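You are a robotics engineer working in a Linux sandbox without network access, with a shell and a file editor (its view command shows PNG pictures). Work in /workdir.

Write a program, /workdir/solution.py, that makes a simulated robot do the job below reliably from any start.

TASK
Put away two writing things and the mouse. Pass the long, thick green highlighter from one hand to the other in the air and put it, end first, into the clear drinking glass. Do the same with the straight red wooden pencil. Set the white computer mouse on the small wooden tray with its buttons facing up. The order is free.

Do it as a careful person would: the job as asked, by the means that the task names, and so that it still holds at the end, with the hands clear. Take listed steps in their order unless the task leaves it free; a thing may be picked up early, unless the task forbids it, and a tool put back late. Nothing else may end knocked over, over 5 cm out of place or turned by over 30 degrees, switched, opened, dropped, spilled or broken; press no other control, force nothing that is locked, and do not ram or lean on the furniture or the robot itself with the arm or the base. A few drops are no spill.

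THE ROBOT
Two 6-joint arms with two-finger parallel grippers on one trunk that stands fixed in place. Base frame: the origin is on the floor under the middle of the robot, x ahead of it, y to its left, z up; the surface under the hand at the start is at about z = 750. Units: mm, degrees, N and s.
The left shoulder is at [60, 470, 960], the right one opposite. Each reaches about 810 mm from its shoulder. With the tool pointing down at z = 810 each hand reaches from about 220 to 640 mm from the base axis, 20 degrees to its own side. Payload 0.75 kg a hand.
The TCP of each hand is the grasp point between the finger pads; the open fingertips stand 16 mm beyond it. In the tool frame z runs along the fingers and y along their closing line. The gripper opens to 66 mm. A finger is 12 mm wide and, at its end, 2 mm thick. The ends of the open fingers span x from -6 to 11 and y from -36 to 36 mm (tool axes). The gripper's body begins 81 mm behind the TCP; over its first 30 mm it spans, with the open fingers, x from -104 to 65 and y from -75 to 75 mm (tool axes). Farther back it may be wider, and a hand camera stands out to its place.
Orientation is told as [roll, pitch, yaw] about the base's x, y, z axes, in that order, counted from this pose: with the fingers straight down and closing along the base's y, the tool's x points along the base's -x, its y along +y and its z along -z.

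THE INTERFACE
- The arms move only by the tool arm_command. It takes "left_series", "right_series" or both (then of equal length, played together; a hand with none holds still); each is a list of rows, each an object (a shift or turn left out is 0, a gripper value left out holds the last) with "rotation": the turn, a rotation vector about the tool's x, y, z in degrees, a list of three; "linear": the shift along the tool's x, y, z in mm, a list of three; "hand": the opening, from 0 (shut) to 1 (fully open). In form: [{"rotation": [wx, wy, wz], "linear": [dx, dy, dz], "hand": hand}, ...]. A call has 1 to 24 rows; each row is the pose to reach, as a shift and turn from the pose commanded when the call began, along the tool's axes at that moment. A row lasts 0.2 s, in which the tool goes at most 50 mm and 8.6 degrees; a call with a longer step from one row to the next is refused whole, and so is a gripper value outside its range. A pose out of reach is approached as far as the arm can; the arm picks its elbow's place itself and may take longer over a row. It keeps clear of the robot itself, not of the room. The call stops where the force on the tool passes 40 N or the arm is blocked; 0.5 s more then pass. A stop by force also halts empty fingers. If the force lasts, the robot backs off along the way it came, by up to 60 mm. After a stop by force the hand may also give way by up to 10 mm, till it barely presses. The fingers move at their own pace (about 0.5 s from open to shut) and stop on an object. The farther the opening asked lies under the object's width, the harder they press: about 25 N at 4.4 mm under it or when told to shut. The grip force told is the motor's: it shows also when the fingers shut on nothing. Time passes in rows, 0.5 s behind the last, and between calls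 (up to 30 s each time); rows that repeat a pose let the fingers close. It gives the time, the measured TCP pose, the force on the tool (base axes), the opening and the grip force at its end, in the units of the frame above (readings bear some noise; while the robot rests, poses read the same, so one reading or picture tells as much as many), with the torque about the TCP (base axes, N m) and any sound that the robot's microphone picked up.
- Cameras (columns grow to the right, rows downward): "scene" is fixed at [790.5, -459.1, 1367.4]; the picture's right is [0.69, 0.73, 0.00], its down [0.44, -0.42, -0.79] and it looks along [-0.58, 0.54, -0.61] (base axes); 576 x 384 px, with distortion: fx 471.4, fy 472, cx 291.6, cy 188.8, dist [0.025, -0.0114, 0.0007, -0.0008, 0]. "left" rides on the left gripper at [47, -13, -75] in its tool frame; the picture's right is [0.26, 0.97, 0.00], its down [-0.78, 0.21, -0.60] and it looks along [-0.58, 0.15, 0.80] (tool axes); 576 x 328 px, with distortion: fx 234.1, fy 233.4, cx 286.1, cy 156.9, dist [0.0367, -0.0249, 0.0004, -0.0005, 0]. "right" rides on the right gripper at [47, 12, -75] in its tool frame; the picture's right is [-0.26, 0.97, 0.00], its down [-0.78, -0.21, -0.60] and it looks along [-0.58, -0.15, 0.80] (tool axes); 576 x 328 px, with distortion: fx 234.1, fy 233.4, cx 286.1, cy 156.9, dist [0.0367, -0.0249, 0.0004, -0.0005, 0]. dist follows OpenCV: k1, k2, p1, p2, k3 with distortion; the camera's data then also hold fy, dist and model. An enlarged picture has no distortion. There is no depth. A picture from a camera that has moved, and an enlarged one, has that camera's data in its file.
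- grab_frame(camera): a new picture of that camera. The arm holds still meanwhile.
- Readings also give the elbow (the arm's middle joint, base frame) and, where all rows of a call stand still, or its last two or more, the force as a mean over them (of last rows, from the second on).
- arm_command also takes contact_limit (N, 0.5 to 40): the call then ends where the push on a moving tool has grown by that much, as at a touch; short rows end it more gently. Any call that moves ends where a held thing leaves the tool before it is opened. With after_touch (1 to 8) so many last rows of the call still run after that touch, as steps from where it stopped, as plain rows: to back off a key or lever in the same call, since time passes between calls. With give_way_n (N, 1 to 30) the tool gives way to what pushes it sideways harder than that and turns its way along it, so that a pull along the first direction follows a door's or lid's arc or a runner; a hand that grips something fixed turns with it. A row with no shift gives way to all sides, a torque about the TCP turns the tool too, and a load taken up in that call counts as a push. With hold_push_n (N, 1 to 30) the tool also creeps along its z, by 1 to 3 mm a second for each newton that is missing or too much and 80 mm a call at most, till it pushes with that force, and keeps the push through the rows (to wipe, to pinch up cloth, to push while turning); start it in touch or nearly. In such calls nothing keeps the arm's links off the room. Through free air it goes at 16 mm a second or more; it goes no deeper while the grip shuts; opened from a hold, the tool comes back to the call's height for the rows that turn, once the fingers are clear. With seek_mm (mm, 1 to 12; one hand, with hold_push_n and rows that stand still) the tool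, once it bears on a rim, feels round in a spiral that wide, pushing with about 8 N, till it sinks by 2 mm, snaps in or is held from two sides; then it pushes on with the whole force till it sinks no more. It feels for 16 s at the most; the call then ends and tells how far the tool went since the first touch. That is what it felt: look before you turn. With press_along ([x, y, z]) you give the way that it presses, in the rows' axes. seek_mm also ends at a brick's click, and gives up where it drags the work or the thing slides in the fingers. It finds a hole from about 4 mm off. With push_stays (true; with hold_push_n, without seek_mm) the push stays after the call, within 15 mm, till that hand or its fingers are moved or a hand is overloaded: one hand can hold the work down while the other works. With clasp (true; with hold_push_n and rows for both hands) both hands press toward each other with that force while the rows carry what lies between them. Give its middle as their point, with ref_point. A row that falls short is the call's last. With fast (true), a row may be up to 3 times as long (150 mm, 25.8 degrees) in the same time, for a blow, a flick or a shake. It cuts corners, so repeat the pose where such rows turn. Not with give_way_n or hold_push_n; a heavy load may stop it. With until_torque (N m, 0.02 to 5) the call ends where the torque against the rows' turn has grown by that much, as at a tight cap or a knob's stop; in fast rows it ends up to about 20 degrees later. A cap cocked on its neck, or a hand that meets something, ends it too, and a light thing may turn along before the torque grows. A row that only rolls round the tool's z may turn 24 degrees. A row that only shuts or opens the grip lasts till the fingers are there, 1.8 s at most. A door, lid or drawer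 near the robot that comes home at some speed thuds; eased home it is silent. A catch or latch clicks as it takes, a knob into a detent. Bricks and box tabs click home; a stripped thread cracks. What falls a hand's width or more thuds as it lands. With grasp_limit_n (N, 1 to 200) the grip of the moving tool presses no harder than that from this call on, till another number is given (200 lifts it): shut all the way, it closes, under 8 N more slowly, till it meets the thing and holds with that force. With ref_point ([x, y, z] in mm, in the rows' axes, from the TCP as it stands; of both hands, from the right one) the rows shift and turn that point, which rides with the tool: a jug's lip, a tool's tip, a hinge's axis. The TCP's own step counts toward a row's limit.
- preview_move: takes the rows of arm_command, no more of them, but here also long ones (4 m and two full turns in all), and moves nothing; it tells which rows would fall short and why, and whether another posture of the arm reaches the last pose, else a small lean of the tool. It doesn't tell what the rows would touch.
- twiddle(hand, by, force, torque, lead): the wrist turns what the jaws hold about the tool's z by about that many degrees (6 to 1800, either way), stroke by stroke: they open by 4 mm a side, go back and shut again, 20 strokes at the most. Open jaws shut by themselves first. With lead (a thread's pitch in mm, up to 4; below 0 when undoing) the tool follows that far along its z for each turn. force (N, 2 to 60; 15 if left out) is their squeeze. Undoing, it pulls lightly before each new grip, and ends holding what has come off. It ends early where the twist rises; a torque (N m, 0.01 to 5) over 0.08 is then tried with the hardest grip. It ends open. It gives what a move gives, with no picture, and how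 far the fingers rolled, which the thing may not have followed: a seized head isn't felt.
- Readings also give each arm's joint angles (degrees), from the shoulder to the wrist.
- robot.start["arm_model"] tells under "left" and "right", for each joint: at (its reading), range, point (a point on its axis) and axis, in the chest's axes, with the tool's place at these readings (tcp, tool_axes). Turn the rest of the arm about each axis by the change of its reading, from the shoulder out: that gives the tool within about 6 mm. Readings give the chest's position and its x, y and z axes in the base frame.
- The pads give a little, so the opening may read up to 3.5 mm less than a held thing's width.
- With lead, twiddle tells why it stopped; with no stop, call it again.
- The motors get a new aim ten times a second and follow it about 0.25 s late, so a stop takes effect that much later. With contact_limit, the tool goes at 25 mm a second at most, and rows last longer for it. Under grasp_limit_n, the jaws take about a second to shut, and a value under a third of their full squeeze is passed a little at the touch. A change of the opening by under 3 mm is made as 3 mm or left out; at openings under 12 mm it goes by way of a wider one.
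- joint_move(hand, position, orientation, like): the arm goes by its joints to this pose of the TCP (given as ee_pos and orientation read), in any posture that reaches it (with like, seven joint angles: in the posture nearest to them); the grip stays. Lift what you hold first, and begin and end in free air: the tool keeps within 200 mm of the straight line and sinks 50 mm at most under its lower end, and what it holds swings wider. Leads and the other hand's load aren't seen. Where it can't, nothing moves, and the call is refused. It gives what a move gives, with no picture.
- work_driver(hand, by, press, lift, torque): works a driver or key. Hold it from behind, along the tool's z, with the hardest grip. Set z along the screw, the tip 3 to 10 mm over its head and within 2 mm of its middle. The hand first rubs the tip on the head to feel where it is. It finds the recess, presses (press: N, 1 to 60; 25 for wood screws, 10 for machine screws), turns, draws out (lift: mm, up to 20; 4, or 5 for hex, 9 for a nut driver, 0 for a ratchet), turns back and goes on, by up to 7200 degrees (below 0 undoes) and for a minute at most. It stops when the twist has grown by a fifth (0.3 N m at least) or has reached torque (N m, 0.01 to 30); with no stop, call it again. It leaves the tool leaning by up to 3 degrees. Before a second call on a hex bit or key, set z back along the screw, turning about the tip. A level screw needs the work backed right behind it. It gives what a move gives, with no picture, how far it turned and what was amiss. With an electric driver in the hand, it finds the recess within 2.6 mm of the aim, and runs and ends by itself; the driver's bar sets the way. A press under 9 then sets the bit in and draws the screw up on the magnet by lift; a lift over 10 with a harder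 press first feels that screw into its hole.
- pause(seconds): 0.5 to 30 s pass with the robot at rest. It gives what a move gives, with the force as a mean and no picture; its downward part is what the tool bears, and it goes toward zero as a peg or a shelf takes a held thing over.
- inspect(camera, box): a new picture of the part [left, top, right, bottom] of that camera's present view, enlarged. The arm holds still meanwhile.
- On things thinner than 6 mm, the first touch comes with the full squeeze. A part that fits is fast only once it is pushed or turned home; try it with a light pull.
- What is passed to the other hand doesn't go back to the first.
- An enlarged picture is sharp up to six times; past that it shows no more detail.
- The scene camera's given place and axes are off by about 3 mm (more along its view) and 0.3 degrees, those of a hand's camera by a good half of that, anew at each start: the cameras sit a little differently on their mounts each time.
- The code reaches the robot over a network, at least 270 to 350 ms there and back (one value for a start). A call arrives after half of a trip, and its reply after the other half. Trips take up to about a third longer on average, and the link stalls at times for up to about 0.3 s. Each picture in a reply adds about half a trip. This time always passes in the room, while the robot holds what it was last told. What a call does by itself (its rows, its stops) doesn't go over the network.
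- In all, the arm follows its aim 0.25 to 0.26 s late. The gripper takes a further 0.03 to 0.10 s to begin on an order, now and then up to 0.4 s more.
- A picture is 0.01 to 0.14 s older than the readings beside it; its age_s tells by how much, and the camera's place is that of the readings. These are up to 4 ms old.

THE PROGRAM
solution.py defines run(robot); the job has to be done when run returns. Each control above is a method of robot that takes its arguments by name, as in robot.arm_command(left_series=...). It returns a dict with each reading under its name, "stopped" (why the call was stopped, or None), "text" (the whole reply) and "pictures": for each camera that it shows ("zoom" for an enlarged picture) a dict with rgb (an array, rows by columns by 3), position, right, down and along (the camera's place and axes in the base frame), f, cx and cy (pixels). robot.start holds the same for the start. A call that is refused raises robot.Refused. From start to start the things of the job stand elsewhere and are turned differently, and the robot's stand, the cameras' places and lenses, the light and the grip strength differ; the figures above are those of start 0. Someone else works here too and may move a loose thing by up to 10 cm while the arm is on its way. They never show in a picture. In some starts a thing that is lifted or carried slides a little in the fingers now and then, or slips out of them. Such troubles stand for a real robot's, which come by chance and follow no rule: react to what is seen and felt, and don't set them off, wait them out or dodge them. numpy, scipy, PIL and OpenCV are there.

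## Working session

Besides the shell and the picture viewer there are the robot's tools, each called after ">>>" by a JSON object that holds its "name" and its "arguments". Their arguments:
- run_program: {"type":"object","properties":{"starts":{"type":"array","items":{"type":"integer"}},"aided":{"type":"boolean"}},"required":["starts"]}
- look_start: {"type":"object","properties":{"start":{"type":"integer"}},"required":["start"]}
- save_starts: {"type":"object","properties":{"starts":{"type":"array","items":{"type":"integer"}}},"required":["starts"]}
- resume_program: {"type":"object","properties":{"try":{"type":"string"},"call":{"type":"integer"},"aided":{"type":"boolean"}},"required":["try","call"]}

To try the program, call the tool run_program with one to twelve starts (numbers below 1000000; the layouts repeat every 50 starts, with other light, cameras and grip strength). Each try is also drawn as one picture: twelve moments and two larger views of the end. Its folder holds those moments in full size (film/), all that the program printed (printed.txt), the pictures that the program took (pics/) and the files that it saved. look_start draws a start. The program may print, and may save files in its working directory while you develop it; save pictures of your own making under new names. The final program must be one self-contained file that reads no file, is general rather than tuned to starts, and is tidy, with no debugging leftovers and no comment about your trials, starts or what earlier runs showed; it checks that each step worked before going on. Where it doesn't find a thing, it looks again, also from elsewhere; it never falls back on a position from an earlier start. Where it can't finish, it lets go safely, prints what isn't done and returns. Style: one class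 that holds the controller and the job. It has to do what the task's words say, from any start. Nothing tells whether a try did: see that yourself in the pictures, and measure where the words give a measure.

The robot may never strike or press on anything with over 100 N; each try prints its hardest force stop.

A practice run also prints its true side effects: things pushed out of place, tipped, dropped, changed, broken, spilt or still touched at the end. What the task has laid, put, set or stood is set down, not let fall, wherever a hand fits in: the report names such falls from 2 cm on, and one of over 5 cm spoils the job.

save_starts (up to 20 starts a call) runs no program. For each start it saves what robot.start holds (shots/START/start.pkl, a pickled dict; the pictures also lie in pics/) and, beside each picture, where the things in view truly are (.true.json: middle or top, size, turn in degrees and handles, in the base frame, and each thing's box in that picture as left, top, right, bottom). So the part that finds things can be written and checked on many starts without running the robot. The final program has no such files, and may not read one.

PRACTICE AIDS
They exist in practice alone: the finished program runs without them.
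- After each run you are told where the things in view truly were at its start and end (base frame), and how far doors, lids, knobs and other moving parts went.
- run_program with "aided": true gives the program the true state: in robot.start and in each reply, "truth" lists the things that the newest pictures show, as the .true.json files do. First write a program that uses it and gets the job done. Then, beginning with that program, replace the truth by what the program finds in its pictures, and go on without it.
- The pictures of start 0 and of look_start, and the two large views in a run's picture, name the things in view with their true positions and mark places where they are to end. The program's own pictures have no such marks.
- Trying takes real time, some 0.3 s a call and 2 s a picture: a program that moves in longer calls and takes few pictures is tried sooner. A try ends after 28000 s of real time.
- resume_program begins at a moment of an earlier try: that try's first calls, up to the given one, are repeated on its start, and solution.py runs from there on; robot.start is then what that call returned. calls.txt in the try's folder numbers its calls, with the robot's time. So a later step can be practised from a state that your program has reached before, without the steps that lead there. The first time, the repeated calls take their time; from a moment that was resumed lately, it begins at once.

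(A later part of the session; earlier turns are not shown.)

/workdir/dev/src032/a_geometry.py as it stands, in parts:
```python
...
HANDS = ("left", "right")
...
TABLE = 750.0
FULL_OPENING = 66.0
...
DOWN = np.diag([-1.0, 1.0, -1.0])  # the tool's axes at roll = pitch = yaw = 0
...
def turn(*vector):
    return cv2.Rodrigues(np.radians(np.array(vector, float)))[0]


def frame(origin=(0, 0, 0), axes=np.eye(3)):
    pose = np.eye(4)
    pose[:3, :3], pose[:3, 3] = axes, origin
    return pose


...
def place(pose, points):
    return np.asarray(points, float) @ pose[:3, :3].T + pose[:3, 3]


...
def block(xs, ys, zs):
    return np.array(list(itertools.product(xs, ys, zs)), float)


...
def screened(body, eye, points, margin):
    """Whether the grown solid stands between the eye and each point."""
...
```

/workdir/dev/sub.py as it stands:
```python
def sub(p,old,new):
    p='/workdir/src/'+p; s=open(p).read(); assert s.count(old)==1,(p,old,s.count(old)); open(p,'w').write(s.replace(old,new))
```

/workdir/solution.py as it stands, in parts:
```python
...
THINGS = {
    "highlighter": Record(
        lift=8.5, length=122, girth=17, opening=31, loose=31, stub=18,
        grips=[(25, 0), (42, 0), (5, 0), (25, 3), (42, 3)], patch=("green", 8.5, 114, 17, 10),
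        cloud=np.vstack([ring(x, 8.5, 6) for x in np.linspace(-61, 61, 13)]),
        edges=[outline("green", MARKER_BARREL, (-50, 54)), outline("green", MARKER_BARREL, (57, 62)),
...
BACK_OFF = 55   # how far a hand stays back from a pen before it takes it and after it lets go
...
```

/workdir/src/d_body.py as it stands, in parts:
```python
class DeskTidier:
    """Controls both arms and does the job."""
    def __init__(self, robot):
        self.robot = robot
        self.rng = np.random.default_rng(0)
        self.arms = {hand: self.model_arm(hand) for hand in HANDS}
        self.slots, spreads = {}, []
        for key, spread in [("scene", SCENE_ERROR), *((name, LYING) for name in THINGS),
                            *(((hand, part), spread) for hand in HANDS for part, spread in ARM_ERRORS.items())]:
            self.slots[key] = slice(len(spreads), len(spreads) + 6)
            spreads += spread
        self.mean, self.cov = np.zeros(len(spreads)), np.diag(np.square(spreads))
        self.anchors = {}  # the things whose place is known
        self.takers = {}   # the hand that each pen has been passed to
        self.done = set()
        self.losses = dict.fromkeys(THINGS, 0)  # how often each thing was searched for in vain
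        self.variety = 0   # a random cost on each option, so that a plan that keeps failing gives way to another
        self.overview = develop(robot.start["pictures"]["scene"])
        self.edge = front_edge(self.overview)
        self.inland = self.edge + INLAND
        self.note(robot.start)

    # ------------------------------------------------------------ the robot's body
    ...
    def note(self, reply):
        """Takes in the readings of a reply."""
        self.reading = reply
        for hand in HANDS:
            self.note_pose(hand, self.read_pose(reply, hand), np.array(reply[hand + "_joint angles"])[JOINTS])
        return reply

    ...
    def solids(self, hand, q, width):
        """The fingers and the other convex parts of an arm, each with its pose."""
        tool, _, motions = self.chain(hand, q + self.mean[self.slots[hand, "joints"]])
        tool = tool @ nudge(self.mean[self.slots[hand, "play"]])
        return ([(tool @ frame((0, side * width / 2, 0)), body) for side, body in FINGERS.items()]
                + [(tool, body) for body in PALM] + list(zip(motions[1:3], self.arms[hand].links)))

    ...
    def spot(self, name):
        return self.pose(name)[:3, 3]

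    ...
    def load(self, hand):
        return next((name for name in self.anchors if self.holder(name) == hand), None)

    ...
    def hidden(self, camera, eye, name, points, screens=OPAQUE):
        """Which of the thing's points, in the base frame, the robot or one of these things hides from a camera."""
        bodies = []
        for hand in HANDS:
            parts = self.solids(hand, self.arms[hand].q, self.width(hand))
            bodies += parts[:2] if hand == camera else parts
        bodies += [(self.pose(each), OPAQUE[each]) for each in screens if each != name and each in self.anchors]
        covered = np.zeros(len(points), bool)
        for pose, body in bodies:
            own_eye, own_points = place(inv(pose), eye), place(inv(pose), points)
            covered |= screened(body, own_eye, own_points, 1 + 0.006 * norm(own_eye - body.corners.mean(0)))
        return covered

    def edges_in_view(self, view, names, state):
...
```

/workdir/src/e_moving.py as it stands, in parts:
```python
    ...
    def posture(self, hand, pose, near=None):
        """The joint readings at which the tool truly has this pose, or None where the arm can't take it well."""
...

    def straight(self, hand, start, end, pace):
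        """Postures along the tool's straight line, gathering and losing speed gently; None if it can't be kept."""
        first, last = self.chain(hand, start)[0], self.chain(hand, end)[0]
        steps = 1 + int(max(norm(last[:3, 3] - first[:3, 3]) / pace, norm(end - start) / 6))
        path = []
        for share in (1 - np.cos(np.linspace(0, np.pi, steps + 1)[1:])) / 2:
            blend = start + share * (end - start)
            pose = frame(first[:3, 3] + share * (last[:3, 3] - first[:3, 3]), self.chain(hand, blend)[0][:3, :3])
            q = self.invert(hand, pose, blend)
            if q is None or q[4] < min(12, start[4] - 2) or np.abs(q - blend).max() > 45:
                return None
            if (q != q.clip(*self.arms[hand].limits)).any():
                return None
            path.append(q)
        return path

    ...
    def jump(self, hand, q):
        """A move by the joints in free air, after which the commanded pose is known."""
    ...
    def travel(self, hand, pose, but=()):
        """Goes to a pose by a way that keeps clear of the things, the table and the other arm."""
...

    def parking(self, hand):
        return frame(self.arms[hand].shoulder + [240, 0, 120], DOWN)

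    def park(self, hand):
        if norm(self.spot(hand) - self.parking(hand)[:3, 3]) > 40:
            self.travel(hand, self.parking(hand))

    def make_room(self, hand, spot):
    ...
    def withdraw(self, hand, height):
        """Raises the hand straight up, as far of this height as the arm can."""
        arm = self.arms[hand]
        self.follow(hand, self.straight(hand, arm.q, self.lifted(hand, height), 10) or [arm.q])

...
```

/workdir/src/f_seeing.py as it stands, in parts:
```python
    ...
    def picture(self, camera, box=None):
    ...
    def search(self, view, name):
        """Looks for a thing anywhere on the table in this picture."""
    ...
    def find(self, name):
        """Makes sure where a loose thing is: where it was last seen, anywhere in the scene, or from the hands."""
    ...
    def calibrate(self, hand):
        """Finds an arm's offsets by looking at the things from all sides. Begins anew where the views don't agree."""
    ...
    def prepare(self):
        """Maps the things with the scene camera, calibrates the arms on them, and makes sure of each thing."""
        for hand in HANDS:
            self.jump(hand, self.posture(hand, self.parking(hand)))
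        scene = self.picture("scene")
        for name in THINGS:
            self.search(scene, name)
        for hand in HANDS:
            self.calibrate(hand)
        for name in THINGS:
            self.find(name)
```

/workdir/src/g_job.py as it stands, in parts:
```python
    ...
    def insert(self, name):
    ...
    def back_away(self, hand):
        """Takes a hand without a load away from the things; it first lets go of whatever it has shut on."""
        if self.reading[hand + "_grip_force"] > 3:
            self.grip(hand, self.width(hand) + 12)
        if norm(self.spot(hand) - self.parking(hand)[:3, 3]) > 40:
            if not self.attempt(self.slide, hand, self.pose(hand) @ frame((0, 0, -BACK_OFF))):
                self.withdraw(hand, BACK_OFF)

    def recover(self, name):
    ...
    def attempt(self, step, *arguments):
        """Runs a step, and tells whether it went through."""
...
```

```bash
cd /workdir; cat src/a_geometry.py src/b_shapes.py; cat build.sh; ls shots | head -50; ls dev
```

```text
"""Puts the mouse on the tray, and passes the highlighter and the pencil into the glass.

One Gaussian belief holds what is not known exactly: the offsets of the joints and the cameras,
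and where the things lie on the table or sit in the fingers. Each picture refines it by fitting
the things' edges. Poses are 4 x 4 frames; lengths are in mm and angles in degrees.
"""
import itertools
from functools import partial
from types import SimpleNamespace as Record

import cv2
import numpy as np
from numpy.linalg import inv, norm
from scipy.ndimage import gaussian_filter1d
from scipy.spatial import ConvexHull
from scipy.spatial.distance import cdist
from scipy.spatial.transform import Rotation

HANDS = ("left", "right")
JOINTS = [0, 1, 3, 4, 5, 6]  # the real joints among the seven readings
TABLE = 750.0
FULL_OPENING = 66.0
FINGERTIP = 16.0  # how far the fingers reach beyond the TCP
DOWN = np.diag([-1.0, 1.0, -1.0])  # the tool's axes at roll = pitch = yaw = 0


# ---------------------------------------------------------------- geometry

def turn(*vector):
    return cv2.Rodrigues(np.radians(np.array(vector, float)))[0]


def frame(origin=(0, 0, 0), axes=np.eye(3)):
    pose = np.eye(4)
    pose[:3, :3], pose[:3, 3] = axes, origin
    return pose


def nudge(six):
    """The frame of a shift and a rotation vector."""
    return frame(six[:3], turn(*six[3:]))


def between(start, end):
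    """The shift and rotation vector, in the start's axes, that lead to the end."""
    step = inv(start) @ end
    return np.r_[step[:3, 3], Rotation.from_matrix(step[:3, :3]).as_rotvec(degrees=True)]


def place(pose, points):
    return np.asarray(points, float) @ pose[:3, :3].T + pose[:3, 3]


def heading(vector):
    return np.degrees(np.arctan2(vector[1], vector[0]))


def direction(azimuth, elevation=0):
    return turn(0, 0, azimuth) @ turn(0, -elevation, 0)[:, 0]


def raised(pose, height):
    return frame((0, 0, height)) @ pose


def other(hand):
    return HANDS[1 - HANDS.index(hand)]


def block(xs, ys, zs):
    return np.array(list(itertools.product(xs, ys, zs)), float)


def ring(x, radius, count=24):
    """A closed circle round the x axis."""
    angle = np.linspace(0, 2 * np.pi, count + 1)
    return np.c_[np.full(count + 1, x), radius * np.cos(angle), radius * np.sin(angle)]


def solid(corners):
    """A convex body: its corners, its face planes and points along its edges."""
    hull = ConvexHull(corners)
    sides = np.unique(np.sort(np.vstack([hull.simplices[:, pair] for pair in ([0, 1], [1, 2], [2, 0])])), axis=0)
    cloud = np.vstack([np.linspace(a, b, 2 + int(norm(a - b) / 45)) for a, b in hull.points[sides]])
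    return Record(corners=hull.points[hull.vertices], planes=np.unique(hull.equations.round(4), axis=0),
                  cloud=np.unique(cloud.round(1), axis=0))


def outside(body, points):
    """How far, at least, each point lies outside a convex solid."""
    return (points @ body.planes[:, :3].T + body.planes[:, 3]).max(-1)


def screened(body, eye, points, margin):
    """Whether the grown solid stands between the eye and each point."""
    height = body.planes[:, :3] @ eye + body.planes[:, 3] - margin
    rate = (points - eye) @ body.planes[:, :3].T + 1e-9
    crossing = -height / rate
    return np.where(rate < 0, crossing, 0).max(1).clip(0) < np.where(rate > 0, crossing, 1).min(1).clip(None, 1)


# ---------------------------------------------------------------- shapes

def outline(shade, points, span=(-np.inf, np.inf)):
    """The silhouette of a convex part that is strong in a shade, as far as it lies in a span of x."""
    return Record(kind="outline", shades=shade.split(), points=points, span=span)


def border(shade, points, core=None):
    """A fixed curve with the shade on one side. It shows where it faces away from its core."""
    return Record(kind="border", shades=[shade], points=np.array(points, float), core=core)


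def line(width, points, core=None):
    """A thin dark line."""
    return Record(kind="line", shades=["dark"], points=np.array(points, float), core=core, width=width)


def band(shade, x, radius, side):
    """The end of a pen's coloured stretch, which goes on to the given side."""
    return border(shade, ring(x, radius)[::-side], (x, 0, 0))


def oval(length, width, power, count):
    """A closed curve between an ellipse (power 2) and a rectangle."""
    angle = np.linspace(0, 2 * np.pi, count + 1)
    circle = np.c_[np.cos(angle), np.sin(angle)]
    return np.sign(circle) * np.abs(circle) ** (2 / power) * [length / 2, width / 2]


def mouse_top(plan):
    """The points of the mouse's dome over these places; x points to the buttons."""
    share = (np.abs(plan / [55.4, 28.3]) ** 3.3).sum(1) ** (1 / 3.3)
    return np.c_[plan, 3.5 + (16 - plan[:, 0] / 58) * (1 - share.clip(0, 1) ** 2.75) ** (1 / 2.75)]


MOUSE_SHELL = np.vstack([mouse_top(oval(110.8, 56.6, 3.3, 36) * size) for size in (1, 0.99, 0.96, 0.9, 0.8, 0.6, 0.3)])
MARKER_BARREL = np.vstack([ring(-54, 7.4), ring(56, 8.1), ring(58.6, 7), ring(59.7, 4.5)])
OPAQUE = {"mouse": solid(MOUSE_SHELL[::3]), "highlighter": solid(np.vstack([ring(-61, 8, 8), ring(61, 8, 8)]))}
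GLASS_RIM = ring(91.5, 39, 48)[:, [1, 2, 0]]
TRAY_BOX = block((-59.6, 59.6), (-39.6, 39.6), (0.3, 11.5))

# lift: height of the thing's origin when it lies on the table
# opening, loose: of the fingers, to pick it up and to let it go
# grips: how far behind its middle and how high over its underside the fingertips close, the best first
# stub: how much of a pen stays behind the fingers of the hand that takes it over
# patch: shades, height, length, width and squareness of the outline to search for
THINGS = {
    "highlighter": Record(
        lift=8.5, length=122, girth=17, opening=31, loose=31, stub=18,
        grips=[(25, 0), (42, 0), (5, 0), (25, 3), (42, 3)], patch=("green", 8.5, 114, 17, 10),
        cloud=np.vstack([ring(x, 8.5, 6) for x in np.linspace(-61, 61, 13)]),
        edges=[outline("green", MARKER_BARREL, (-50, 54)), outline("green", MARKER_BARREL, (57, 62)),
               band("green", -54, 7.4, 1), band("green", 14.3, 8, -1), band("green", 17.9, 8, 1)]),
    "pencil": Record(
        lift=4, length=174, girth=8, opening=22, loose=24, stub=28,
        grips=[(25, 0), (45, 0), (5, 0), (62, 0)], patch=("red", 4, 133, 8, 10),
        cloud=np.vstack([ring(x, 4, 4) for x in np.linspace(-87, 87, 22)]),
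        edges=[outline("red", np.vstack([ring(-63, 3.2), ring(72.3, 3.2)]), (-61, 67)),
               outline("red", np.vstack([ring(-85.8, 3.5), ring(-77.3, 3.5)])),
               band("red", -63, 3.2, 1), band("red", 72.3, 3.2, -1)]),
    "mouse": Record(
        lift=0, girth=58, opening=66, loose=60.8, grips=[(4, 0), (4, 3), (18, 0), (18, 3), (4, 6)],
        patch=("blue white", 9, 112, 58, 2.8), cloud=MOUSE_SHELL[::2],
        edges=[*(outline("blue light dark", MOUSE_SHELL, span) for span in ((-60, -35), (-35, 35), (35, 60))),
               line(0.5, mouse_top(np.linspace((12.2, -22), (12.2, 22), 13)), (12, 0, -25)),
               line(0.5, mouse_top(np.linspace((13, 0), (48, 0), 10)), (20, 0, -60))]),
    "tray": Record(
        lift=0, patch=("brown", 8, 120, 80, 20), cloud=block(np.linspace(-60, 60, 13), np.linspace(-40, 40, 9), [12]),
        edges=[outline("brown", TRAY_BOX, span) for span in ((-61, -59), (-59, 59), (59, 61))]),
    "glass": Record(
        lift=0, patch=("thread", 91.5, 78, 78, 2),
        cloud=np.vstack([ring(z, 40)[:, [1, 2, 0]] for z in (30, 50, 70, 92)]),
        edges=[line(2.5, GLASS_RIM[start:start + 17], (0, 0, -9000)) for start in (0, 16, 32)]),
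}

FINGER_SECTIONS = ((16, -3, 9, 0, 2), (-15, -13, 18, 2, 17), (-55, -25, 33, 6, 27), (-76, -25, 33, 6, 27))
FINGER = np.vstack([block(s[1:3], s[3:5], s[:1]) for s in FINGER_SECTIONS])  # y counts from the pad
FINGERS = {side: solid(FINGER * [1, side, 1]) for side in (1, -1)}
FINGER_EDGE = np.array([[-10.4, 2.3, -10], [-1.3, -0.1, 16], [8, -0.1, 16], [8.3, 1.4, 16], [13.2, 14.1, -10]])
PALM = [solid(corners) for corners in (
    block((-35, 35), (-75, 75), (-103, -78)),      # rail
    block((-104, -30), (-28, 28), (-145, -92)),    # box on the back
    block((35, 70), (-30, 30), (-100, -70)),       # camera
    block((-38, 38), (-45, 45), (-240, -103)))]    # wrist


def finger_edges(width):
    """The outlines of both fingers as the hand's own camera sees them."""
    points = FINGER_EDGE + [0, width / 2, 0]
    return [border("dark", points), border("dark", points[::-1] * [1, -1, 1])]


def lying(name, pose):
    """The pose of a thing that lies on the table right under this one."""
    return frame((*pose[:2, 3], TABLE + THINGS[name].lift), turn(0, 0, heading(pose[:3, 0])))


PENS = ("highlighter", "pencil")
HOMES = {"mouse": "tray", "highlighter": "glass", "pencil": "glass"}
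GLASS_FLOOR, GLASS_TOP = 12.0, 92.0
FLOOR_BORE, TOP_BORE = 31.0, 37.0  # the glass's inner radii
TRAY_HALF = (60.0, 40.0)  # half its length and width
TRAY_SEAT = 9.0  # between the tray's floor and its rim, on which the ends of the mouse come to rest
PAD = np.array([3.0, 0.0, 7.0])  # the middle of the pads in the tool's frame
TRUNK = np.vstack([block([172], range(-600, 601, 20), (800, 830, 858)), block((100, 135), range(-330, 331, 30), [858])])
CLUTTER = block(range(355, 500, 35), range(-600, 601, 30), [TABLE + 65])  # x counts from the table's front edge
INLAND = 150  # from the table's front edge to the middle of its free part

HOVER = 45      # height of the fingertips for the look before a grasp
TOUCH = 2.5     # how far under the table the fingertips are aimed, to be sure that they reach it
CARRY = 36      # height at which a thing is carried over the table
BACK_OFF = 55   # how far a hand stays back from a pen before it takes it and after it lets go
OVER_RIM = 120  # from the floor of the glass to where a pen's lower end starts its way in
RELAY_COST = 7  # of setting a thing down on the way, to take it anew
ATTEMPTS = 7    # for each thing
SEARCHES = 3    # of the whole table with the hands' cameras, for each thing

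# Standard deviations of shifts and turns
SCENE_ERROR = [4, 4, 6, 0.35, 0.35, 0.35]
ARM_ERRORS = {"joints": [2, 1.2, 1.2, 4, 2.5, 4], "lens": [1.3, 1.3, 2.5, 0.2, 0.2, 0.2],
              "play": [0.8, 0.8, 0.8, 0.12, 0.12, 0.12]}
LYING = [6, 6, 0.1, 0.1, 0.1, 5]
PROPPED = [8, 8, 6, 7, 7, 6]
NUDGED = [1.5, 1.5, 0, 0, 0, 1.5]
GRIPPED = [2, 0.4, 1.5, 1, 3, 1]
SLID = np.array([4, 0.2, 2.5, 0.5, 5, 0.5])
LEANING = [4, 7, 7, 0.1, 9, 9]
SEATED = [4, 4, 3, 2, 3, 4]

# Each view's azimuth from the arm's own, elevation, distance and spin
CALIBRATION_VIEWS = [(0, 75, 360, 0), (10, 80, 290, 70), (-35, 52, 300, 20),
                     (0, 88, 260, -20), (35, 52, 300, -30), (0, 70, 280, -80)]

PLAN_CELL = 2.0      # things are searched for in a plan of the table with cells of this size
PLAN_MARGIN = 50     # cells along the plan's sides in which no thing's middle is looked for
HAND_SIGHT = 540     # the distance up to which a hand's camera tells one thing from another
GOOD_SUPPORT = 0.62  # share of a thing's visible edges that a picture has to show
MOST_SURPRISE = 45   # squared standard deviations by which one picture may move the belief


#!/bin/bash
cd /workdir; cat src/[a-g]_*.py > solution.py; [ "$1" = final ] || cat dev/tail.py >> solution.py; python3 -m py_compile solution.py
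0
1
10
11
115
12
13
14
15
150
151
152
153
154
155
156
157
158
159
16
160
161
162
163
164
165
166
167
168
169
17
170
171
172
173
174
175
176
177
178
179
18
19
2
20
200
201
202
203
204
_src.py
a.png
b.png
b1.py
b2.py
base.py
c.py
cal.pkl
calsnap.py
caltest.py
caltest2.py
cand.py
cand2.py
carry.py
collect007.py
cs.py
drop_mouse.py
drop_mouse2.py
drop_pen.py
edge.py
err0.pkl
err4.pkl
fing.py
fr2.py
fric.py
g1.py
k1.py
k2.py
k3.py
kin.py
lagdata.py
lay.py
lib.py
m0.png
m18.png
m9.png
mcases.py
mexp.py
mont.py
moved.py
mshow.py
mtest.py
off.py
ortho.py
p1.py
p2.py
p3.py
plan.py
plan1.py
plan2.py
plan3.py
plan4.py
probe.py
replay.py
s.py
shape.py
slips.py
snap.py
sol_017.py
src013
src019
src022
src027
src030
src032
statesnap.py
sub.py
summ.py
swing.py
swing_test.py
t.py
t1.py
t2.py
t3.py
t4.py
t5.py
t6.py
t7.py
tail.py
tedge.py
tr.py
tr2.py
tr3.py
tr4.py
vis.py
votes.py
white.py
```

```bash
cd /workdir; sed -n 268,290p src/e_moving.py; sed -n 1,12p src/d_body.py; cat > /tmp/sc.py <<'E'
import pickle,glob,os,numpy as np
np.set_printoptions(precision=2,suppress=True,linewidth=200)
rows=[]
for d in sorted(glob.glob('shots/*/start.pkl'),key=lambda p:int(p.split('/')[1])):
    s=pickle.load(open(d,'rb')); p=s['pictures']['scene']
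    print(d.split('/')[1],np.round(p['position']),np.array(p['along']),round(p['f']))
E
python /tmp/sc.py; cat dev/plan.py
```

```text
        pose, obstacles = self.pose(hand), self.obstacles(hand)
        places = [np.array([self.inland + x, y, pose[2, 3]]) for x in (-50, 10) for y in range(-300, 301, 50)]
        options = [(max(0, 220 - norm((each - spot)[:2])) / 20 + norm(each - pose[:3, 3]) / 300,
                    frame(each, pose[:3, :3])) for each in places]
        aside, _ = self.cheapest(options, lambda aside: self.cost(hand, aside, obstacles))
        if aside is not None:
            self.travel(hand, aside)

    def withdraw(self, hand, height):
        """Raises the hand straight up, as far of this height as the arm can."""
        arm = self.arms[hand]
        self.follow(hand, self.straight(hand, arm.q, self.lifted(hand, height), 10) or [arm.q])

    def lifted(self, hand, height):
        arm = self.arms[hand]
        q = self.posture(hand, raised(self.pose(hand), height), arm.q)
        return arm.q + np.array([0, -1, 0, 0, 1, 0]) * height / 9 if q is None else q

class DeskTidier:
    """Controls both arms and does the job."""

    def __init__(self, robot):
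        self.robot = robot
        self.rng = np.random.default_rng(0)
        self.arms = {hand: self.model_arm(hand) for hand in HANDS}
        self.slots, spreads = {}, []
        for key, spread in [("scene", SCENE_ERROR), *((name, LYING) for name in THINGS),
                            *(((hand, part), spread) for hand in HANDS for part, spread in ARM_ERRORS.items())]:
            self.slots[key] = slice(len(spreads), len(spreads) + 6)
            spreads += spread
0 [ 790. -459. 1367.] [-0.58  0.54 -0.61] 471
1 [ 959. -612. 1706.] [-0.55  0.47 -0.69] 518
2 [-232.  521. 1356.] [ 0.63 -0.61 -0.49] 470
3 [ 745.  306. 1581.] [-0.42 -0.37 -0.83] 474
4 [ 858. -140. 1497.] [-0.64  0.18 -0.75] 464
5 [ 794. -199. 1657.] [-0.52  0.18 -0.83] 452
6 [ 841.  497. 1347.] [-0.61 -0.56 -0.56] 480
7 [ 829.  860. 1557.] [-0.41 -0.71 -0.57] 518
8 [ 604. -383. 1648.] [-0.34  0.4  -0.85] 471
9 [ 735. -718. 1868.] [-0.29  0.51 -0.81] 518
10 [ 943.  -70. 1551.] [-0.64  0.09 -0.76] 502
11 [ 683. -362. 1619.] [-0.4   0.37 -0.84] 400
12 [ 757.  424. 1529.] [-0.49 -0.46 -0.74] 445
13 [ 956.  -68. 1475.] [-0.71  0.2  -0.67] 518
14 [ 773. -478. 1394.] [-0.53  0.56 -0.64] 467
15 [ 831. -344. 1570.] [-0.54  0.34 -0.77] 455
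16 [ 914. -257. 1418.] [-0.73  0.25 -0.63] 489
17 [ 855.  766. 1755.] [-0.45 -0.57 -0.69] 518
18 [ 791.  450. 1464.] [-0.56 -0.49 -0.67] 407
19 [ 869.  436. 1447.] [-0.59 -0.5  -0.63] 496
20 [ 925. -158. 1559.] [-0.64  0.16 -0.75] 518
21 [ 866. -364. 1497.] [-0.59  0.36 -0.72] 433
22 [ 512. -692. 1368.] [-0.21  0.77 -0.6 ] 422
23 [ 919. -422. 1493.] [-0.57  0.41 -0.71] 450
24 [ 623. -333. 1593.] [-0.43  0.39 -0.81] 440
25 [ 732. -382. 1618.] [-0.47  0.31 -0.83] 512
26 [ 798. -287. 1617.] [-0.47  0.27 -0.84] 496
27 [ 836. -338. 1437.] [-0.59  0.42 -0.68] 467
28 [ 750.  193. 1662.] [-0.51 -0.25 -0.82] 516
29 [ 696.  581. 1387.] [-0.45 -0.67 -0.6 ] 513
115 [ 835.  158. 1603.] [-0.55 -0.19 -0.81] 478
150 [ 746. -541. 1853.] [-0.37  0.45 -0.82] 518
151 [ 950. -476. 1806.] [-0.54  0.37 -0.76] 518
152 [-226.  473. 1415.] [ 0.62 -0.56 -0.55] 470
153 [ 711. -655. 1352.] [-0.42  0.69 -0.59] 435
154 [ 864.  344. 1397.] [-0.64 -0.44 -0.63] 502
155 [ 627.  563. 1549.] [-0.38 -0.57 -0.73] 510
156 [ 846.  313. 1490.] [-0.59 -0.35 -0.73] 518
157 [ 908.  149. 1544.] [-0.61 -0.2  -0.76] 499
158 [ 927.  232. 1521.] [-0.67 -0.2  -0.71] 501
159 [ 870. -450. 1493.] [-0.53  0.44 -0.72] 419
160 [ 685.  601. 1422.] [-0.36 -0.68 -0.64] 406
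161 [ 787.  595. 1374.] [-0.54 -0.63 -0.56] 396
162 [ 742.  505. 1473.] [-0.49 -0.55 -0.68] 426
163 [ 790. -168. 1596.] [-0.52  0.28 -0.81] 518
164 [ 964.  -27. 1485.] [-0.72  0.11 -0.68] 518
165 [ 636. -464. 1633.] [-0.33  0.41 -0.85] 433
166 [ 967.   98. 1370.] [-0.8  -0.19 -0.57] 479
167 [ 536.  755. 1399.] [-0.3  -0.76 -0.58] 382
168 [ 910.   34. 1538.] [-0.7  -0.04 -0.71] 501
169 [ 774. -551. 1456.] [-0.51  0.53 -0.68] 447
170 [ 684.  505. 1595.] [-0.44 -0.48 -0.76] 464
171 [ 781.  430. 1545.] [-0.52 -0.47 -0.72] 518
172 [ 794.  563. 1482.] [-0.5  -0.55 -0.67] 492
173 [ 647. -459. 1647.] [-0.29  0.42 -0.86] 409
174 [ 679. -396. 1518.] [-0.53  0.41 -0.74] 463
175 [ 603.  471. 1550.] [-0.38 -0.55 -0.75] 467
176 [ 907.  167. 1523.] [-0.64 -0.24 -0.73] 497
177 [ 952.  225. 1461.] [-0.71 -0.22 -0.67] 518
178 [ 898.  378. 1939.] [-0.5  -0.31 -0.81] 518
179 [ 882.  854. 1515.] [-0.47 -0.71 -0.53] 518
200 [ 712. -217. 1593.] [-0.48  0.26 -0.84] 476
201 [-141.  486. 1485.] [ 0.49 -0.58 -0.65] 452
202 [ 742.  349. 1601.] [-0.51 -0.35 -0.79] 479
203 [ 672. -672. 1356.] [-0.38  0.71 -0.59] 431
204 [ 904. -530. 1758.] [-0.5   0.42 -0.75] 518
205 [ 793.  480. 1508.] [-0.55 -0.51 -0.66] 518
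206 [ 884. -359. 1869.] [-0.46  0.31 -0.83] 518
207 [ 662.  493. 1514.] [-0.37 -0.55 -0.75] 487
208 [ 942. -208. 1479.] [-0.69  0.28 -0.67] 518
209 [ 884.  570. 1826.] [-0.41 -0.5  -0.76] 518
210 [ 719.  397. 1591.] [-0.35 -0.43 -0.83] 479
211 [ 738.  405. 1591.] [-0.45 -0.42 -0.79] 420
212 [ 778. -509. 1914.] [-0.37  0.38 -0.85] 518
213 [ 910.  -73. 1526.] [-0.65  0.2  -0.73] 518
214 [ 795.  630. 1370.] [-0.53 -0.65 -0.55] 416
215 [ 939. -422. 1400.] [-0.67  0.43 -0.61] 466
216 [ 864.  -80. 1525.] [-0.67  0.03 -0.74] 499
217 [ 595. -378. 1613.] [-0.33  0.42 -0.84] 400
218 [-425. -565. 1769.] [ 0.6   0.44 -0.67] 518
219 [ 564.  520. 1572.] [-0.27 -0.58 -0.77] 406
220 [-269.  550. 1436.] [ 0.59 -0.6  -0.55] 469
221 [ 849.  818. 1687.] [-0.43 -0.63 -0.64] 518
222 [ 768.  584. 1480.] [-0.47 -0.57 -0.67] 482
223 [ 935.  455. 1454.] [-0.62 -0.48 -0.63] 478
224 [ 641.  426. 1509.] [-0.49 -0.48 -0.73] 481
225 [ 860.  334. 1470.] [-0.64 -0.39 -0.66] 493
226 [ 935.  135. 1507.] [-0.67 -0.21 -0.71] 502
227 [ 955. -229. 1378.] [-0.72  0.33 -0.61] 512
228 [ 777. -329. 1574.] [-0.5   0.3  -0.81] 464
"""offline planning over synthetic layouts: python3 dev/plan.py FIRST LAST [srcdir]"""
import os; os.environ['OMP_NUM_THREADS']='1'; os.environ['OPENBLAS_NUM_THREADS']='1'
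import sys,glob,json,pickle,copy,time,io,contextlib,numpy as np
from multiprocessing import Pool
SRC=sys.argv[3] if len(sys.argv)>3 else 'src'
exec(''.join(open(f).read() for f in sorted(glob.glob(SRC+'/[a-g]_*.py'))))
cv2.setNumThreads(1)
np.set_printoptions(suppress=True, precision=1, linewidth=220)
NAME={'highlighter':'highlighter','pencil':'pencil','drinking glass':'glass','computer mouse':'mouse','wooden tray':'tray'}
def real(n):
    T=json.load(open(glob.glob('shots/%d/pics/*scene.true.json'%n)[0]))['things']
    L={NAME[t['name']]:[*t['centre'][:2],t['yaw']+90*(t['name']=='computer mouse')] for t in T if t['name'] in NAME}
    c=[t['centre'] for t in T if t['name']=='cassette']
    return L,(np.array(c[0][:2])-(565,200) if c else None)
R=[real(n) for n in range(30)]
def pose_of(n,v): return frame((v[0],v[1],TABLE+THINGS[n].lift),turn(0,0,v[2]))
def gaps(L):
    C={n:place(pose_of(n,v),THINGS[n].cloud)[:,:2] for n,v in L.items()}
    return min(cdist(C[a],C[b]).min() for a,b in itertools.combinations(C,2)), min(c[:,0].min() for c in C.values())
K=[(L,o) for L,o in R if o is not None]
def synthetic(seed):
    rng=np.random.default_rng(seed); off=np.array([rng.choice([-50,0,50],p=[.15,.5,.35]),rng.choice([0,-50,-100])])
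    while True:
        L={}
        for n in THINGS:
            l,o=K[rng.integers(len(K))]; L[n]=[*(l[n][:2]-o+off+rng.normal(size=2)*(12,20)),rng.uniform(-180,180)]
        g,x=gaps(L)
        if g>18 and x>245+off[0] and np.hypot(*np.subtract(L['mouse'][:2],L['tray'][:2]))>100 and min(np.hypot(*np.subtract(L['glass'][:2],L[k][:2])) for k in ('mouse','tray'))>90: return L,250+off[0]
class Fake:
    class Refused(Exception): pass
    def __init__(s,start): s.start=start
class Job(DeskTidier):
    def jump(s,hand,q): a=s.arms[hand]; a.q=np.array(q); a.sure=True
    def follow(s,hand,path):
        for q in path:
            s.arms[hand].q=np.array(q); n=s.load(hand)
            if n: p=s.spot(n); s.track.setdefault(n,[]).append((p[2]-TABLE,p[0]-s.true_edge,s.phase))
    def settle(s,*a): pass
    def grip(s,hand,w):
        if w==0: w=THINGS[s.now].girth-1
        s.reading[hand+'_grip_width']=w; s.reading[hand+'_grip_force']=0
    def take(s,name,hand):
        s.now=name; s.grip(hand,0); s.attach(name,inv(s.pose(hand))@s.pose(name),GRIPPED,hand)
    def verify(s,*a): pass
    def find(s,n): pass
    def picture(s,*a): return None
    def set_aside(s,n): s.notes.append('aside '+n); super().set_aside(n)
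    def detours(s,hand,a,b):
        for k,v in enumerate(super().detours(hand,a,b)): s.k=k; yield v
    def check_home(s,n,c):
        if n in s.done: return
        if n in PENS:
            P=s.home_poses(n); s.lay(n,min(P,key=lambda p:norm(p[:3,3]-s.spot(n))))
        s.done.add(n)
    def recover(s,n):
        for step,hand in itertools.product((s.back_away,s.park),[h for h in HANDS if not s.load(h)]): s.attempt(step,hand)
    def prepare(s):
        for h in HANDS: s.jump(h,s.posture(h,s.parking(h)))
def one(k):
    if k<30: L,o=R[k]; edge=250+o[0] if o is not None else 300
    else: L,edge=synthetic(k)
    st=pickle.load(open('shots/%d/start.pkl'%{200:24,250:0,300:3}[edge],'rb'))
    j=Job(Fake(st)); j.reading=dict(j.reading); j.track={}; j.notes=[]; j.phase=0; j.true_edge=edge
    rng=np.random.default_rng(k)
    for h in HANDS: j.mean[j.slots[h,'joints']]=rng.normal(size=6)*[1.3,.8,.8,2.5,1.8,2.5]
    for n,v in L.items(): j.lay(n,pose_of(n,v))
    if not hasattr(j,'edge'): j.inland=np.mean([v[0] for v in L.values()])
    t=time.process_time(); out=io.StringIO()
    with contextlib.redirect_stdout(out): j.work()
    m=np.array(j.track.get('mouse',[(0,0,0)]))
    return k,out.getvalue().strip().split('\n'),j.notes,round(m[:,0].max()),round(m[:,1].min()),round(time.process_time()-t),{n:np.round(v).astype(int).tolist() for n,v in L.items()},edge
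if __name__=='__main__':
    with Pool(2) as p:
        res=[]
        for r in p.imap_unordered(one,range(int(sys.argv[1]),int(sys.argv[2]))):
            res.append(r)
            if len(r[1])>1 or r[2] or r[3]>55 or r[4]<20: print(r[0],r[1][-4:] if len(r[1])>1 else '',r[2],'mouse z',r[3],'x',r[4],'cpu',r[5],r[6] if len(r[1])>1 or r[3]>55 else '',r[7],flush=True)
    print(len(res),'done',sum(r[1][-1].startswith('All') for r in res),'high',sum(r[3]>55 for r in res),'aside',sum(bool(r[2]) for r in res),'cpu',np.mean([r[5] for r in res]))
```

```bash
cd /workdir; cat runs/034_start425/pics/000_scene.json | head -c 600; echo; cat > dev/parktest.py <<'E'
import os; os.environ['OMP_NUM_THREADS']='1'
import sys,glob,json,pickle,numpy as np
exec(''.join(open(f).read() for f in sorted(glob.glob('src/[a-g]_*.py'))))
np.set_printoptions(suppress=True, precision=2, linewidth=220)
class Fake:
    class Refused(Exception): pass
    def __init__(s,start): s.start=start
st=pickle.load(open('shots/0/start.pkl','rb'))
j=DeskTidier(Fake(st))
eyes={}
for f in glob.glob('shots/*/pics/*scene.json')+glob.glob('runs/*/pics/000_scene.json'):
    d=json.load(open(f)); eyes[tuple(np.round(d['position']))]=f.split('/')[1]
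print(len(eyes))
area=block(np.arange(270,561,30),range(-330,331,30),[TABLE+10])
def share(hand,q,eye):
    cov=np.zeros(len(area),bool)
    for pose,body in j.solids(hand,q,66):
        e,p=place(inv(pose),eye),place(inv(pose),area)
        cov|=screened(body,e,p,1+0.006*norm(e-body.corners.mean(0)))
    return cov.mean()
C={}
for az in (0,25,50,75,-25):
  for r,z in ((240,120),(200,60),(190,120)):
    for h in HANDS:
        s=np.sign(j.arms[h].shoulder[1])
        P=frame(j.arms[h].shoulder,turn(0,0,az*s))@frame((r,0,z),DOWN)
        C[az,r,z,h]=j.posture(h,P)
keys=[k[:3] for k in C if k[3]=='left' and C[k] is not None]
print(keys,[C[(*k,'left')].round() for k in keys])
R=[]
for e,n in eyes.items():
    e=np.array(e); r=[max(share(h,C[(*k,h)],e) for h in HANDS) for k in keys]; R.append(r)
    if r[0]>0.03: print(n,e,np.array(r))
R=np.array(R); print(R.mean(0),(R>0.1).mean(0))
E
python dev/parktest.py
```

```text
{"position": [355.8, -763.9, 1421.0], "right": [0.9927, 0.1205, 0.0], "down": [0.0795, -0.6551, -0.7514], "along": [-0.0906, 0.7459, -0.6599], "f": 434.1, "cx": 291.6, "cy": 188.8, "fy": 434.6, "dist": [0.025, -0.0114, 0.0007, -0.0008, 0], "model": "radial", "age_s": 0.032}
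166
[(0, 240, 120), (0, 200, 60), (0, 190, 120), (25, 240, 120), (25, 200, 60), (25, 190, 120), (50, 240, 120), (50, 200, 60), (50, 190, 120), (75, 240, 120), (75, 200, 60), (75, 190, 120), (-25, 240, 120), (-25, 200, 60), (-25, 190, 120)] [array([ -0., -22., 109.,   0.,  94.,  -0.]), array([ -0., -30., 126.,   0.,  84.,  -0.]), array([ -0., -32., 115.,   0.,  96.,  -0.]), array([-25., -22., 109.,   0.,  94.,  -0.]), array([-25., -30., 126.,   0.,  84.,  -0.]), array([-25., -32., 115.,   0.,  96.,  -0.]), array([-50., -22., 109.,   0.,  94.,  -0.]), array([-50., -30., 126.,   0.,  84.,  -0.]), array([-50., -32., 115.,   0.,  96.,  -0.]), array([-75., -22., 109.,   0.,  94.,  -0.]), array([-75., -30., 126.,   0.,  84.,  -0.]), array([-75., -32., 115.,   0.,  96.,  -0.]), array([ 25., -22., 109.,   0.,  94.,  -0.]), array([ 25., -30., 126.,   0.,  84.,  -0.]), array([ 25., -32., 115.,   0.,  96.,  -0.])]
152 [-226.  473. 1415.] [0.13 0.16 0.16 0.24 0.38 0.41 0.19 0.4  0.47 0.23 0.43 0.47 0.03 0.03 0.  ]
008_start2 [-232.  521. 1356.] [0.28 0.43 0.46 0.32 0.51 0.58 0.25 0.5  0.59 0.32 0.5  0.55 0.11 0.11 0.11]
201 [-141.  486. 1485.] [0.16 0.13 0.13 0.27 0.26 0.28 0.36 0.44 0.46 0.39 0.5  0.53 0.1  0.13 0.09]
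220 [-269.  550. 1436.] [0.32 0.39 0.4  0.37 0.53 0.57 0.3  0.54 0.6  0.37 0.54 0.59 0.13 0.13 0.13]
218 [-425. -565. 1769.] [0.13 0.13 0.13 0.2  0.23 0.23 0.22 0.3  0.33 0.25 0.35 0.37 0.09 0.11 0.08]
034_start415 [  482. -1091.  1538.] [0.06 0.03 0.   0.02 0.   0.   0.   0.   0.   0.   0.   0.   0.   0.   0.  ]
032_start378 [  298. -1035.  1552.] [0.53 0.32 0.28 0.55 0.28 0.24 0.06 0.   0.   0.   0.   0.   0.2  0.21 0.08]
033_start427 [ 441. -617. 1347.] [0.12 0.   0.   0.   0.   0.   0.   0.   0.   0.   0.   0.   0.   0.   0.  ]
034_start425 [ 356. -764. 1421.] [0.59 0.16 0.18 0.25 0.04 0.07 0.   0.   0.   0.   0.   0.   0.13 0.12 0.03]
032_start351 [ 339. -723. 1359.] [0.62 0.3  0.26 0.49 0.07 0.14 0.   0.   0.   0.   0.   0.   0.14 0.14 0.  ]
[0.02 0.01 0.01 0.02 0.01 0.02 0.01 0.01 0.01 0.01 0.01 0.02 0.01 0.01 0.  ] [0.05 0.05 0.05 0.05 0.04 0.04 0.03 0.03 0.03 0.03 0.04 0.04 0.03 0.04 0.01]
```

```bash
cd /workdir; rm -rf dev/src034; cp -r src dev/src034; cat > /tmp/e.py <<'E'
import sys; sys.path.insert(0,'dev')
from sub import sub
sub('a_geometry.py','''def screened(body, eye, points, margin):
    """Whether the grown solid stands between the eye and each point."""
    height = body.planes[:, :3] @ eye + body.planes[:, 3] - margin
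    rate = (points - eye) @ body.planes[:, :3].T + 1e-9
    crossing = -height / rate
    return np.where(rate < 0, crossing, 0).max(1).clip(0) < np.where(rate > 0, crossing, 1).min(1).clip(None, 1)
''','''def screened(bodies, eye, points):
    """Whether one of these posed solids, grown by what its place may be off, stands between the eye and each point."""
    covered = np.zeros(len(points), bool)
    for pose, body in bodies:
        own_eye, own_points = place(inv(pose), eye), place(inv(pose), points)
        margin = 1 + 0.006 * norm(own_eye - body.corners.mean(0))
        rate = (own_points - own_eye) @ body.planes[:, :3].T + 1e-9
        crossing = (margin - body.planes[:, :3] @ own_eye - body.planes[:, 3]) / rate
        entry, way_out = np.where(rate < 0, crossing, 0).max(1), np.where(rate > 0, crossing, 1).min(1)
        covered |= entry.clip(0) < way_out.clip(None, 1)
    return covered
''')
sub('d_body.py','''        covered = np.zeros(len(points), bool)
        for pose, body in bodies:
            own_eye, own_points = place(inv(pose), eye), place(inv(pose), points)
            covered |= screened(body, own_eye, own_points, 1 + 0.006 * norm(own_eye - body.corners.mean(0)))
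        return covered
''','''        return screened(bodies, eye, points)
''')
sub('d_body.py','''        self.note(robot.start)
''','''        self.parking = {hand: self.plan_parking(hand) for hand in HANDS}
        self.note(robot.start)
''')
sub('e_moving.py','''    def parking(self, hand):
        return frame(self.arms[hand].shoulder + [240, 0, 120], DOWN)

    def park(self, hand):
        if norm(self.spot(hand) - self.parking(hand)[:3, 3]) > 40:
            self.travel(hand, self.parking(hand))
''','''    def parked(self, hand):
        return norm(self.spot(hand) - self.parking[hand][:3, 3]) < 40

    def park(self, hand):
        if not self.parked(hand):
            self.travel(hand, self.parking[hand])
''')
sub('e_moving.py','''    def straight(self, hand, start, end, pace):
''','''    def plan_parking(self, hand):
        """Where a free hand waits: ahead of its shoulder, or drawn in if it would hide the table from the scene."""
        shoulder = self.arms[hand].shoulder
        ahead = frame(shoulder + [240, 0, 120], DOWN)
        drawn_in = frame(shoulder, turn(0, 0, -25 * np.sign(shoulder[1]))) @ frame((190, 0, 120), DOWN)
        table = block(self.inland + np.arange(-120, 151, 30), range(-330, 331, 30), [TABLE])
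        arm = self.solids(hand, self.posture(hand, ahead), FULL_OPENING)
        return drawn_in if screened(arm, self.overview.pose[:3, 3], table).mean() > 0.08 else ahead

    def straight(self, hand, start, end, pace):
''')
sub('f_seeing.py','''        """Maps the things with the scene camera, calibrates the arms on them, and makes sure of each thing."""
        for hand in HANDS:
            self.jump(hand, self.posture(hand, self.parking(hand)))
        scene = self.picture("scene")
        for name in THINGS:
            self.search(scene, name)
        for hand in HANDS:
            self.calibrate(hand)
        for name in THINGS:
            self.find(name)
''','''        """Maps the things with the scene camera and calibrates the arms on them; twice, if it shows only a few."""
        for hand in HANDS:
            self.jump(hand, self.posture(hand, self.parking[hand]))
        scene = self.picture("scene")
        mapped = sum(self.search(scene, name) for name in THINGS)
        for _ in range(1 if mapped >= 3 else 2):
            for hand in HANDS:
                self.calibrate(hand)
            for name in THINGS:
                self.find(name)
''')
sub('g_job.py','''        if norm(self.spot(hand) - self.parking(hand)[:3, 3]) > 40:
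            if not self.attempt(self.slide, hand, self.pose(hand) @ frame((0, 0, -BACK_OFF))):
                self.withdraw(hand, BACK_OFF)
''','''        if not self.parked(hand) and not self.attempt(self.slide, hand, self.pose(hand) @ frame((0, 0, -BACK_OFF))):
            self.withdraw(hand, BACK_OFF)
''')
E
python /tmp/e.py; grep -n "parking\|screened" src/*.py dev/tail.py; ./build.sh; awk 'length>120' solution.py | head
sed -i 's/s.posture(h,s.parking(h))/s.posture(h,s.parking[h])/; s/    def find(s,n): pass/    def find(s,n): pass\n    def found_in_scene(s,n): return True/' dev/plan.py
python - <<'E'
s=open('dev/plan.py').read()
s=s.replace("    rng=np.random.default_rng(k)\n    for h in HANDS","    rng=np.random.default_rng(k)\n    if os.environ.get('DRAWN'):\n        for h in HANDS: sh=j.arms[h].shoulder; j.parking[h]=frame(sh, turn(0, 0, -25 * np.sign(sh[1]))) @ frame((190, 0, 120), DOWN)\n    for h in HANDS")
open('dev/plan.py','w').write(s)
E
time DRAWN=1 python dev/plan.py 0 70
```

```text
src/a_geometry.py:94:def screened(bodies, eye, points):
src/d_body.py:22:        self.parking = {hand: self.plan_parking(hand) for hand in HANDS}
src/d_body.py:201:        return screened(bodies, eye, points)
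src/e_moving.py:69:    def plan_parking(self, hand):
src/e_moving.py:76:        return drawn_in if screened(arm, self.overview.pose[:3, 3], table).mean() > 0.08 else ahead
src/e_moving.py:267:        return norm(self.spot(hand) - self.parking[hand][:3, 3]) < 40
src/e_moving.py:271:            self.travel(hand, self.parking[hand])
src/f_seeing.py:176:            self.jump(hand, self.posture(hand, self.parking[hand]))
_NAME={'highlighter':'highlighter','pencil':'pencil','drinking glass':'glass','computer mouse':'mouse','wooden tray':'tray'}
    def __init__(s, r): s.r=r; s.start=r.start; s.Refused=r.Refused; s.n=0; s.log=[('start',{},r.start)]; s.truth={}; s.t=0
        _say(tag,hand,pose[:3,3],'miss',(s.spot(hand)-pose[:3,3]),between(pose,s.pose(hand))[3:],'q',s.arms[hand].q.round().astype(int),'w',s.width(hand),'F',s.reading[hand+'_ft_force'],'cpu %.1f'%t)
    if p.get('dist') is not None: v.rgb=cv2.undistort(p['rgb'],np.array([[v.focal[0],0,v.centre[0]],[0,v.focal[1],v.centre[1]],[0,0,1]]),np.array(p['dist']))
            for u,q in zip(e.where,e.quality): cv2.circle(im,(int(u[0]*8),int(u[1]*8)),6,(255,255,0) if q>.3 else (0,0,255),-1,cv2.LINE_AA,3)
    _say('  see',v.camera,'sur %.0f'%f.surprise if f else '',' '.join('%s %.2f%s'%(n[:4],x,'' if n in HANDS else str(rel(n)-b[n]) if n in r else ' REJ') for n,x in sorted(f.support.items())) if f else '')
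            _say('     held',n[:4],p[:3,3],'ang %.1f'%np.degrees(np.arctan2(p[2,0],p[0,0])),('map-truth',s.spot(n)+s.pose(n)[:3,2]*10.5*(n=='mouse')-t['centre']) if t else '')
_wrap('adopt',lambda s,r,t,v,n,g,*a,**k:_say('  adopt',n,v.camera,r,'HOME' if k else '',g[0][:3,3],'sup %.2f'%v.first.support.get(n,0),(s.spot(n),s.pose(n)[:3,0].round(2).tolist()) if r else ''))
_wrap('prepare',lambda s,r,t:_say('CAL',[(s.mean[s.slots[h,'joints']],s.mean[s.slots[h,'lens']][:3]) for h in HANDS],{n[:4]:s.spot(n)[:2] for n in s.anchors},'cpu %.0f'%t))
for _n in ('pick','hand_over','insert','set_aside','recover','find','put_mouse','check_home','verify','plan_meeting','plan_grasp'):
1  ['aside mouse'] mouse z 47 x 20 cpu 7  250.0
2  ['aside mouse'] mouse z 38 x 91 cpu 4  250.0
13  ['aside mouse'] mouse z 38 x 39 cpu 4  300
27  ['aside mouse'] mouse z 38 x 73 cpu 5  300.0
42  ['aside mouse'] mouse z 38 x 77 cpu 3  300
60  ['aside mouse'] mouse z 48 x 61 cpu 5  250
70 done 70 high 0 aside 6 cpu 3.6714285714285713
real	2m14.073s
user	4m19.053s
sys	0m0.769s
```

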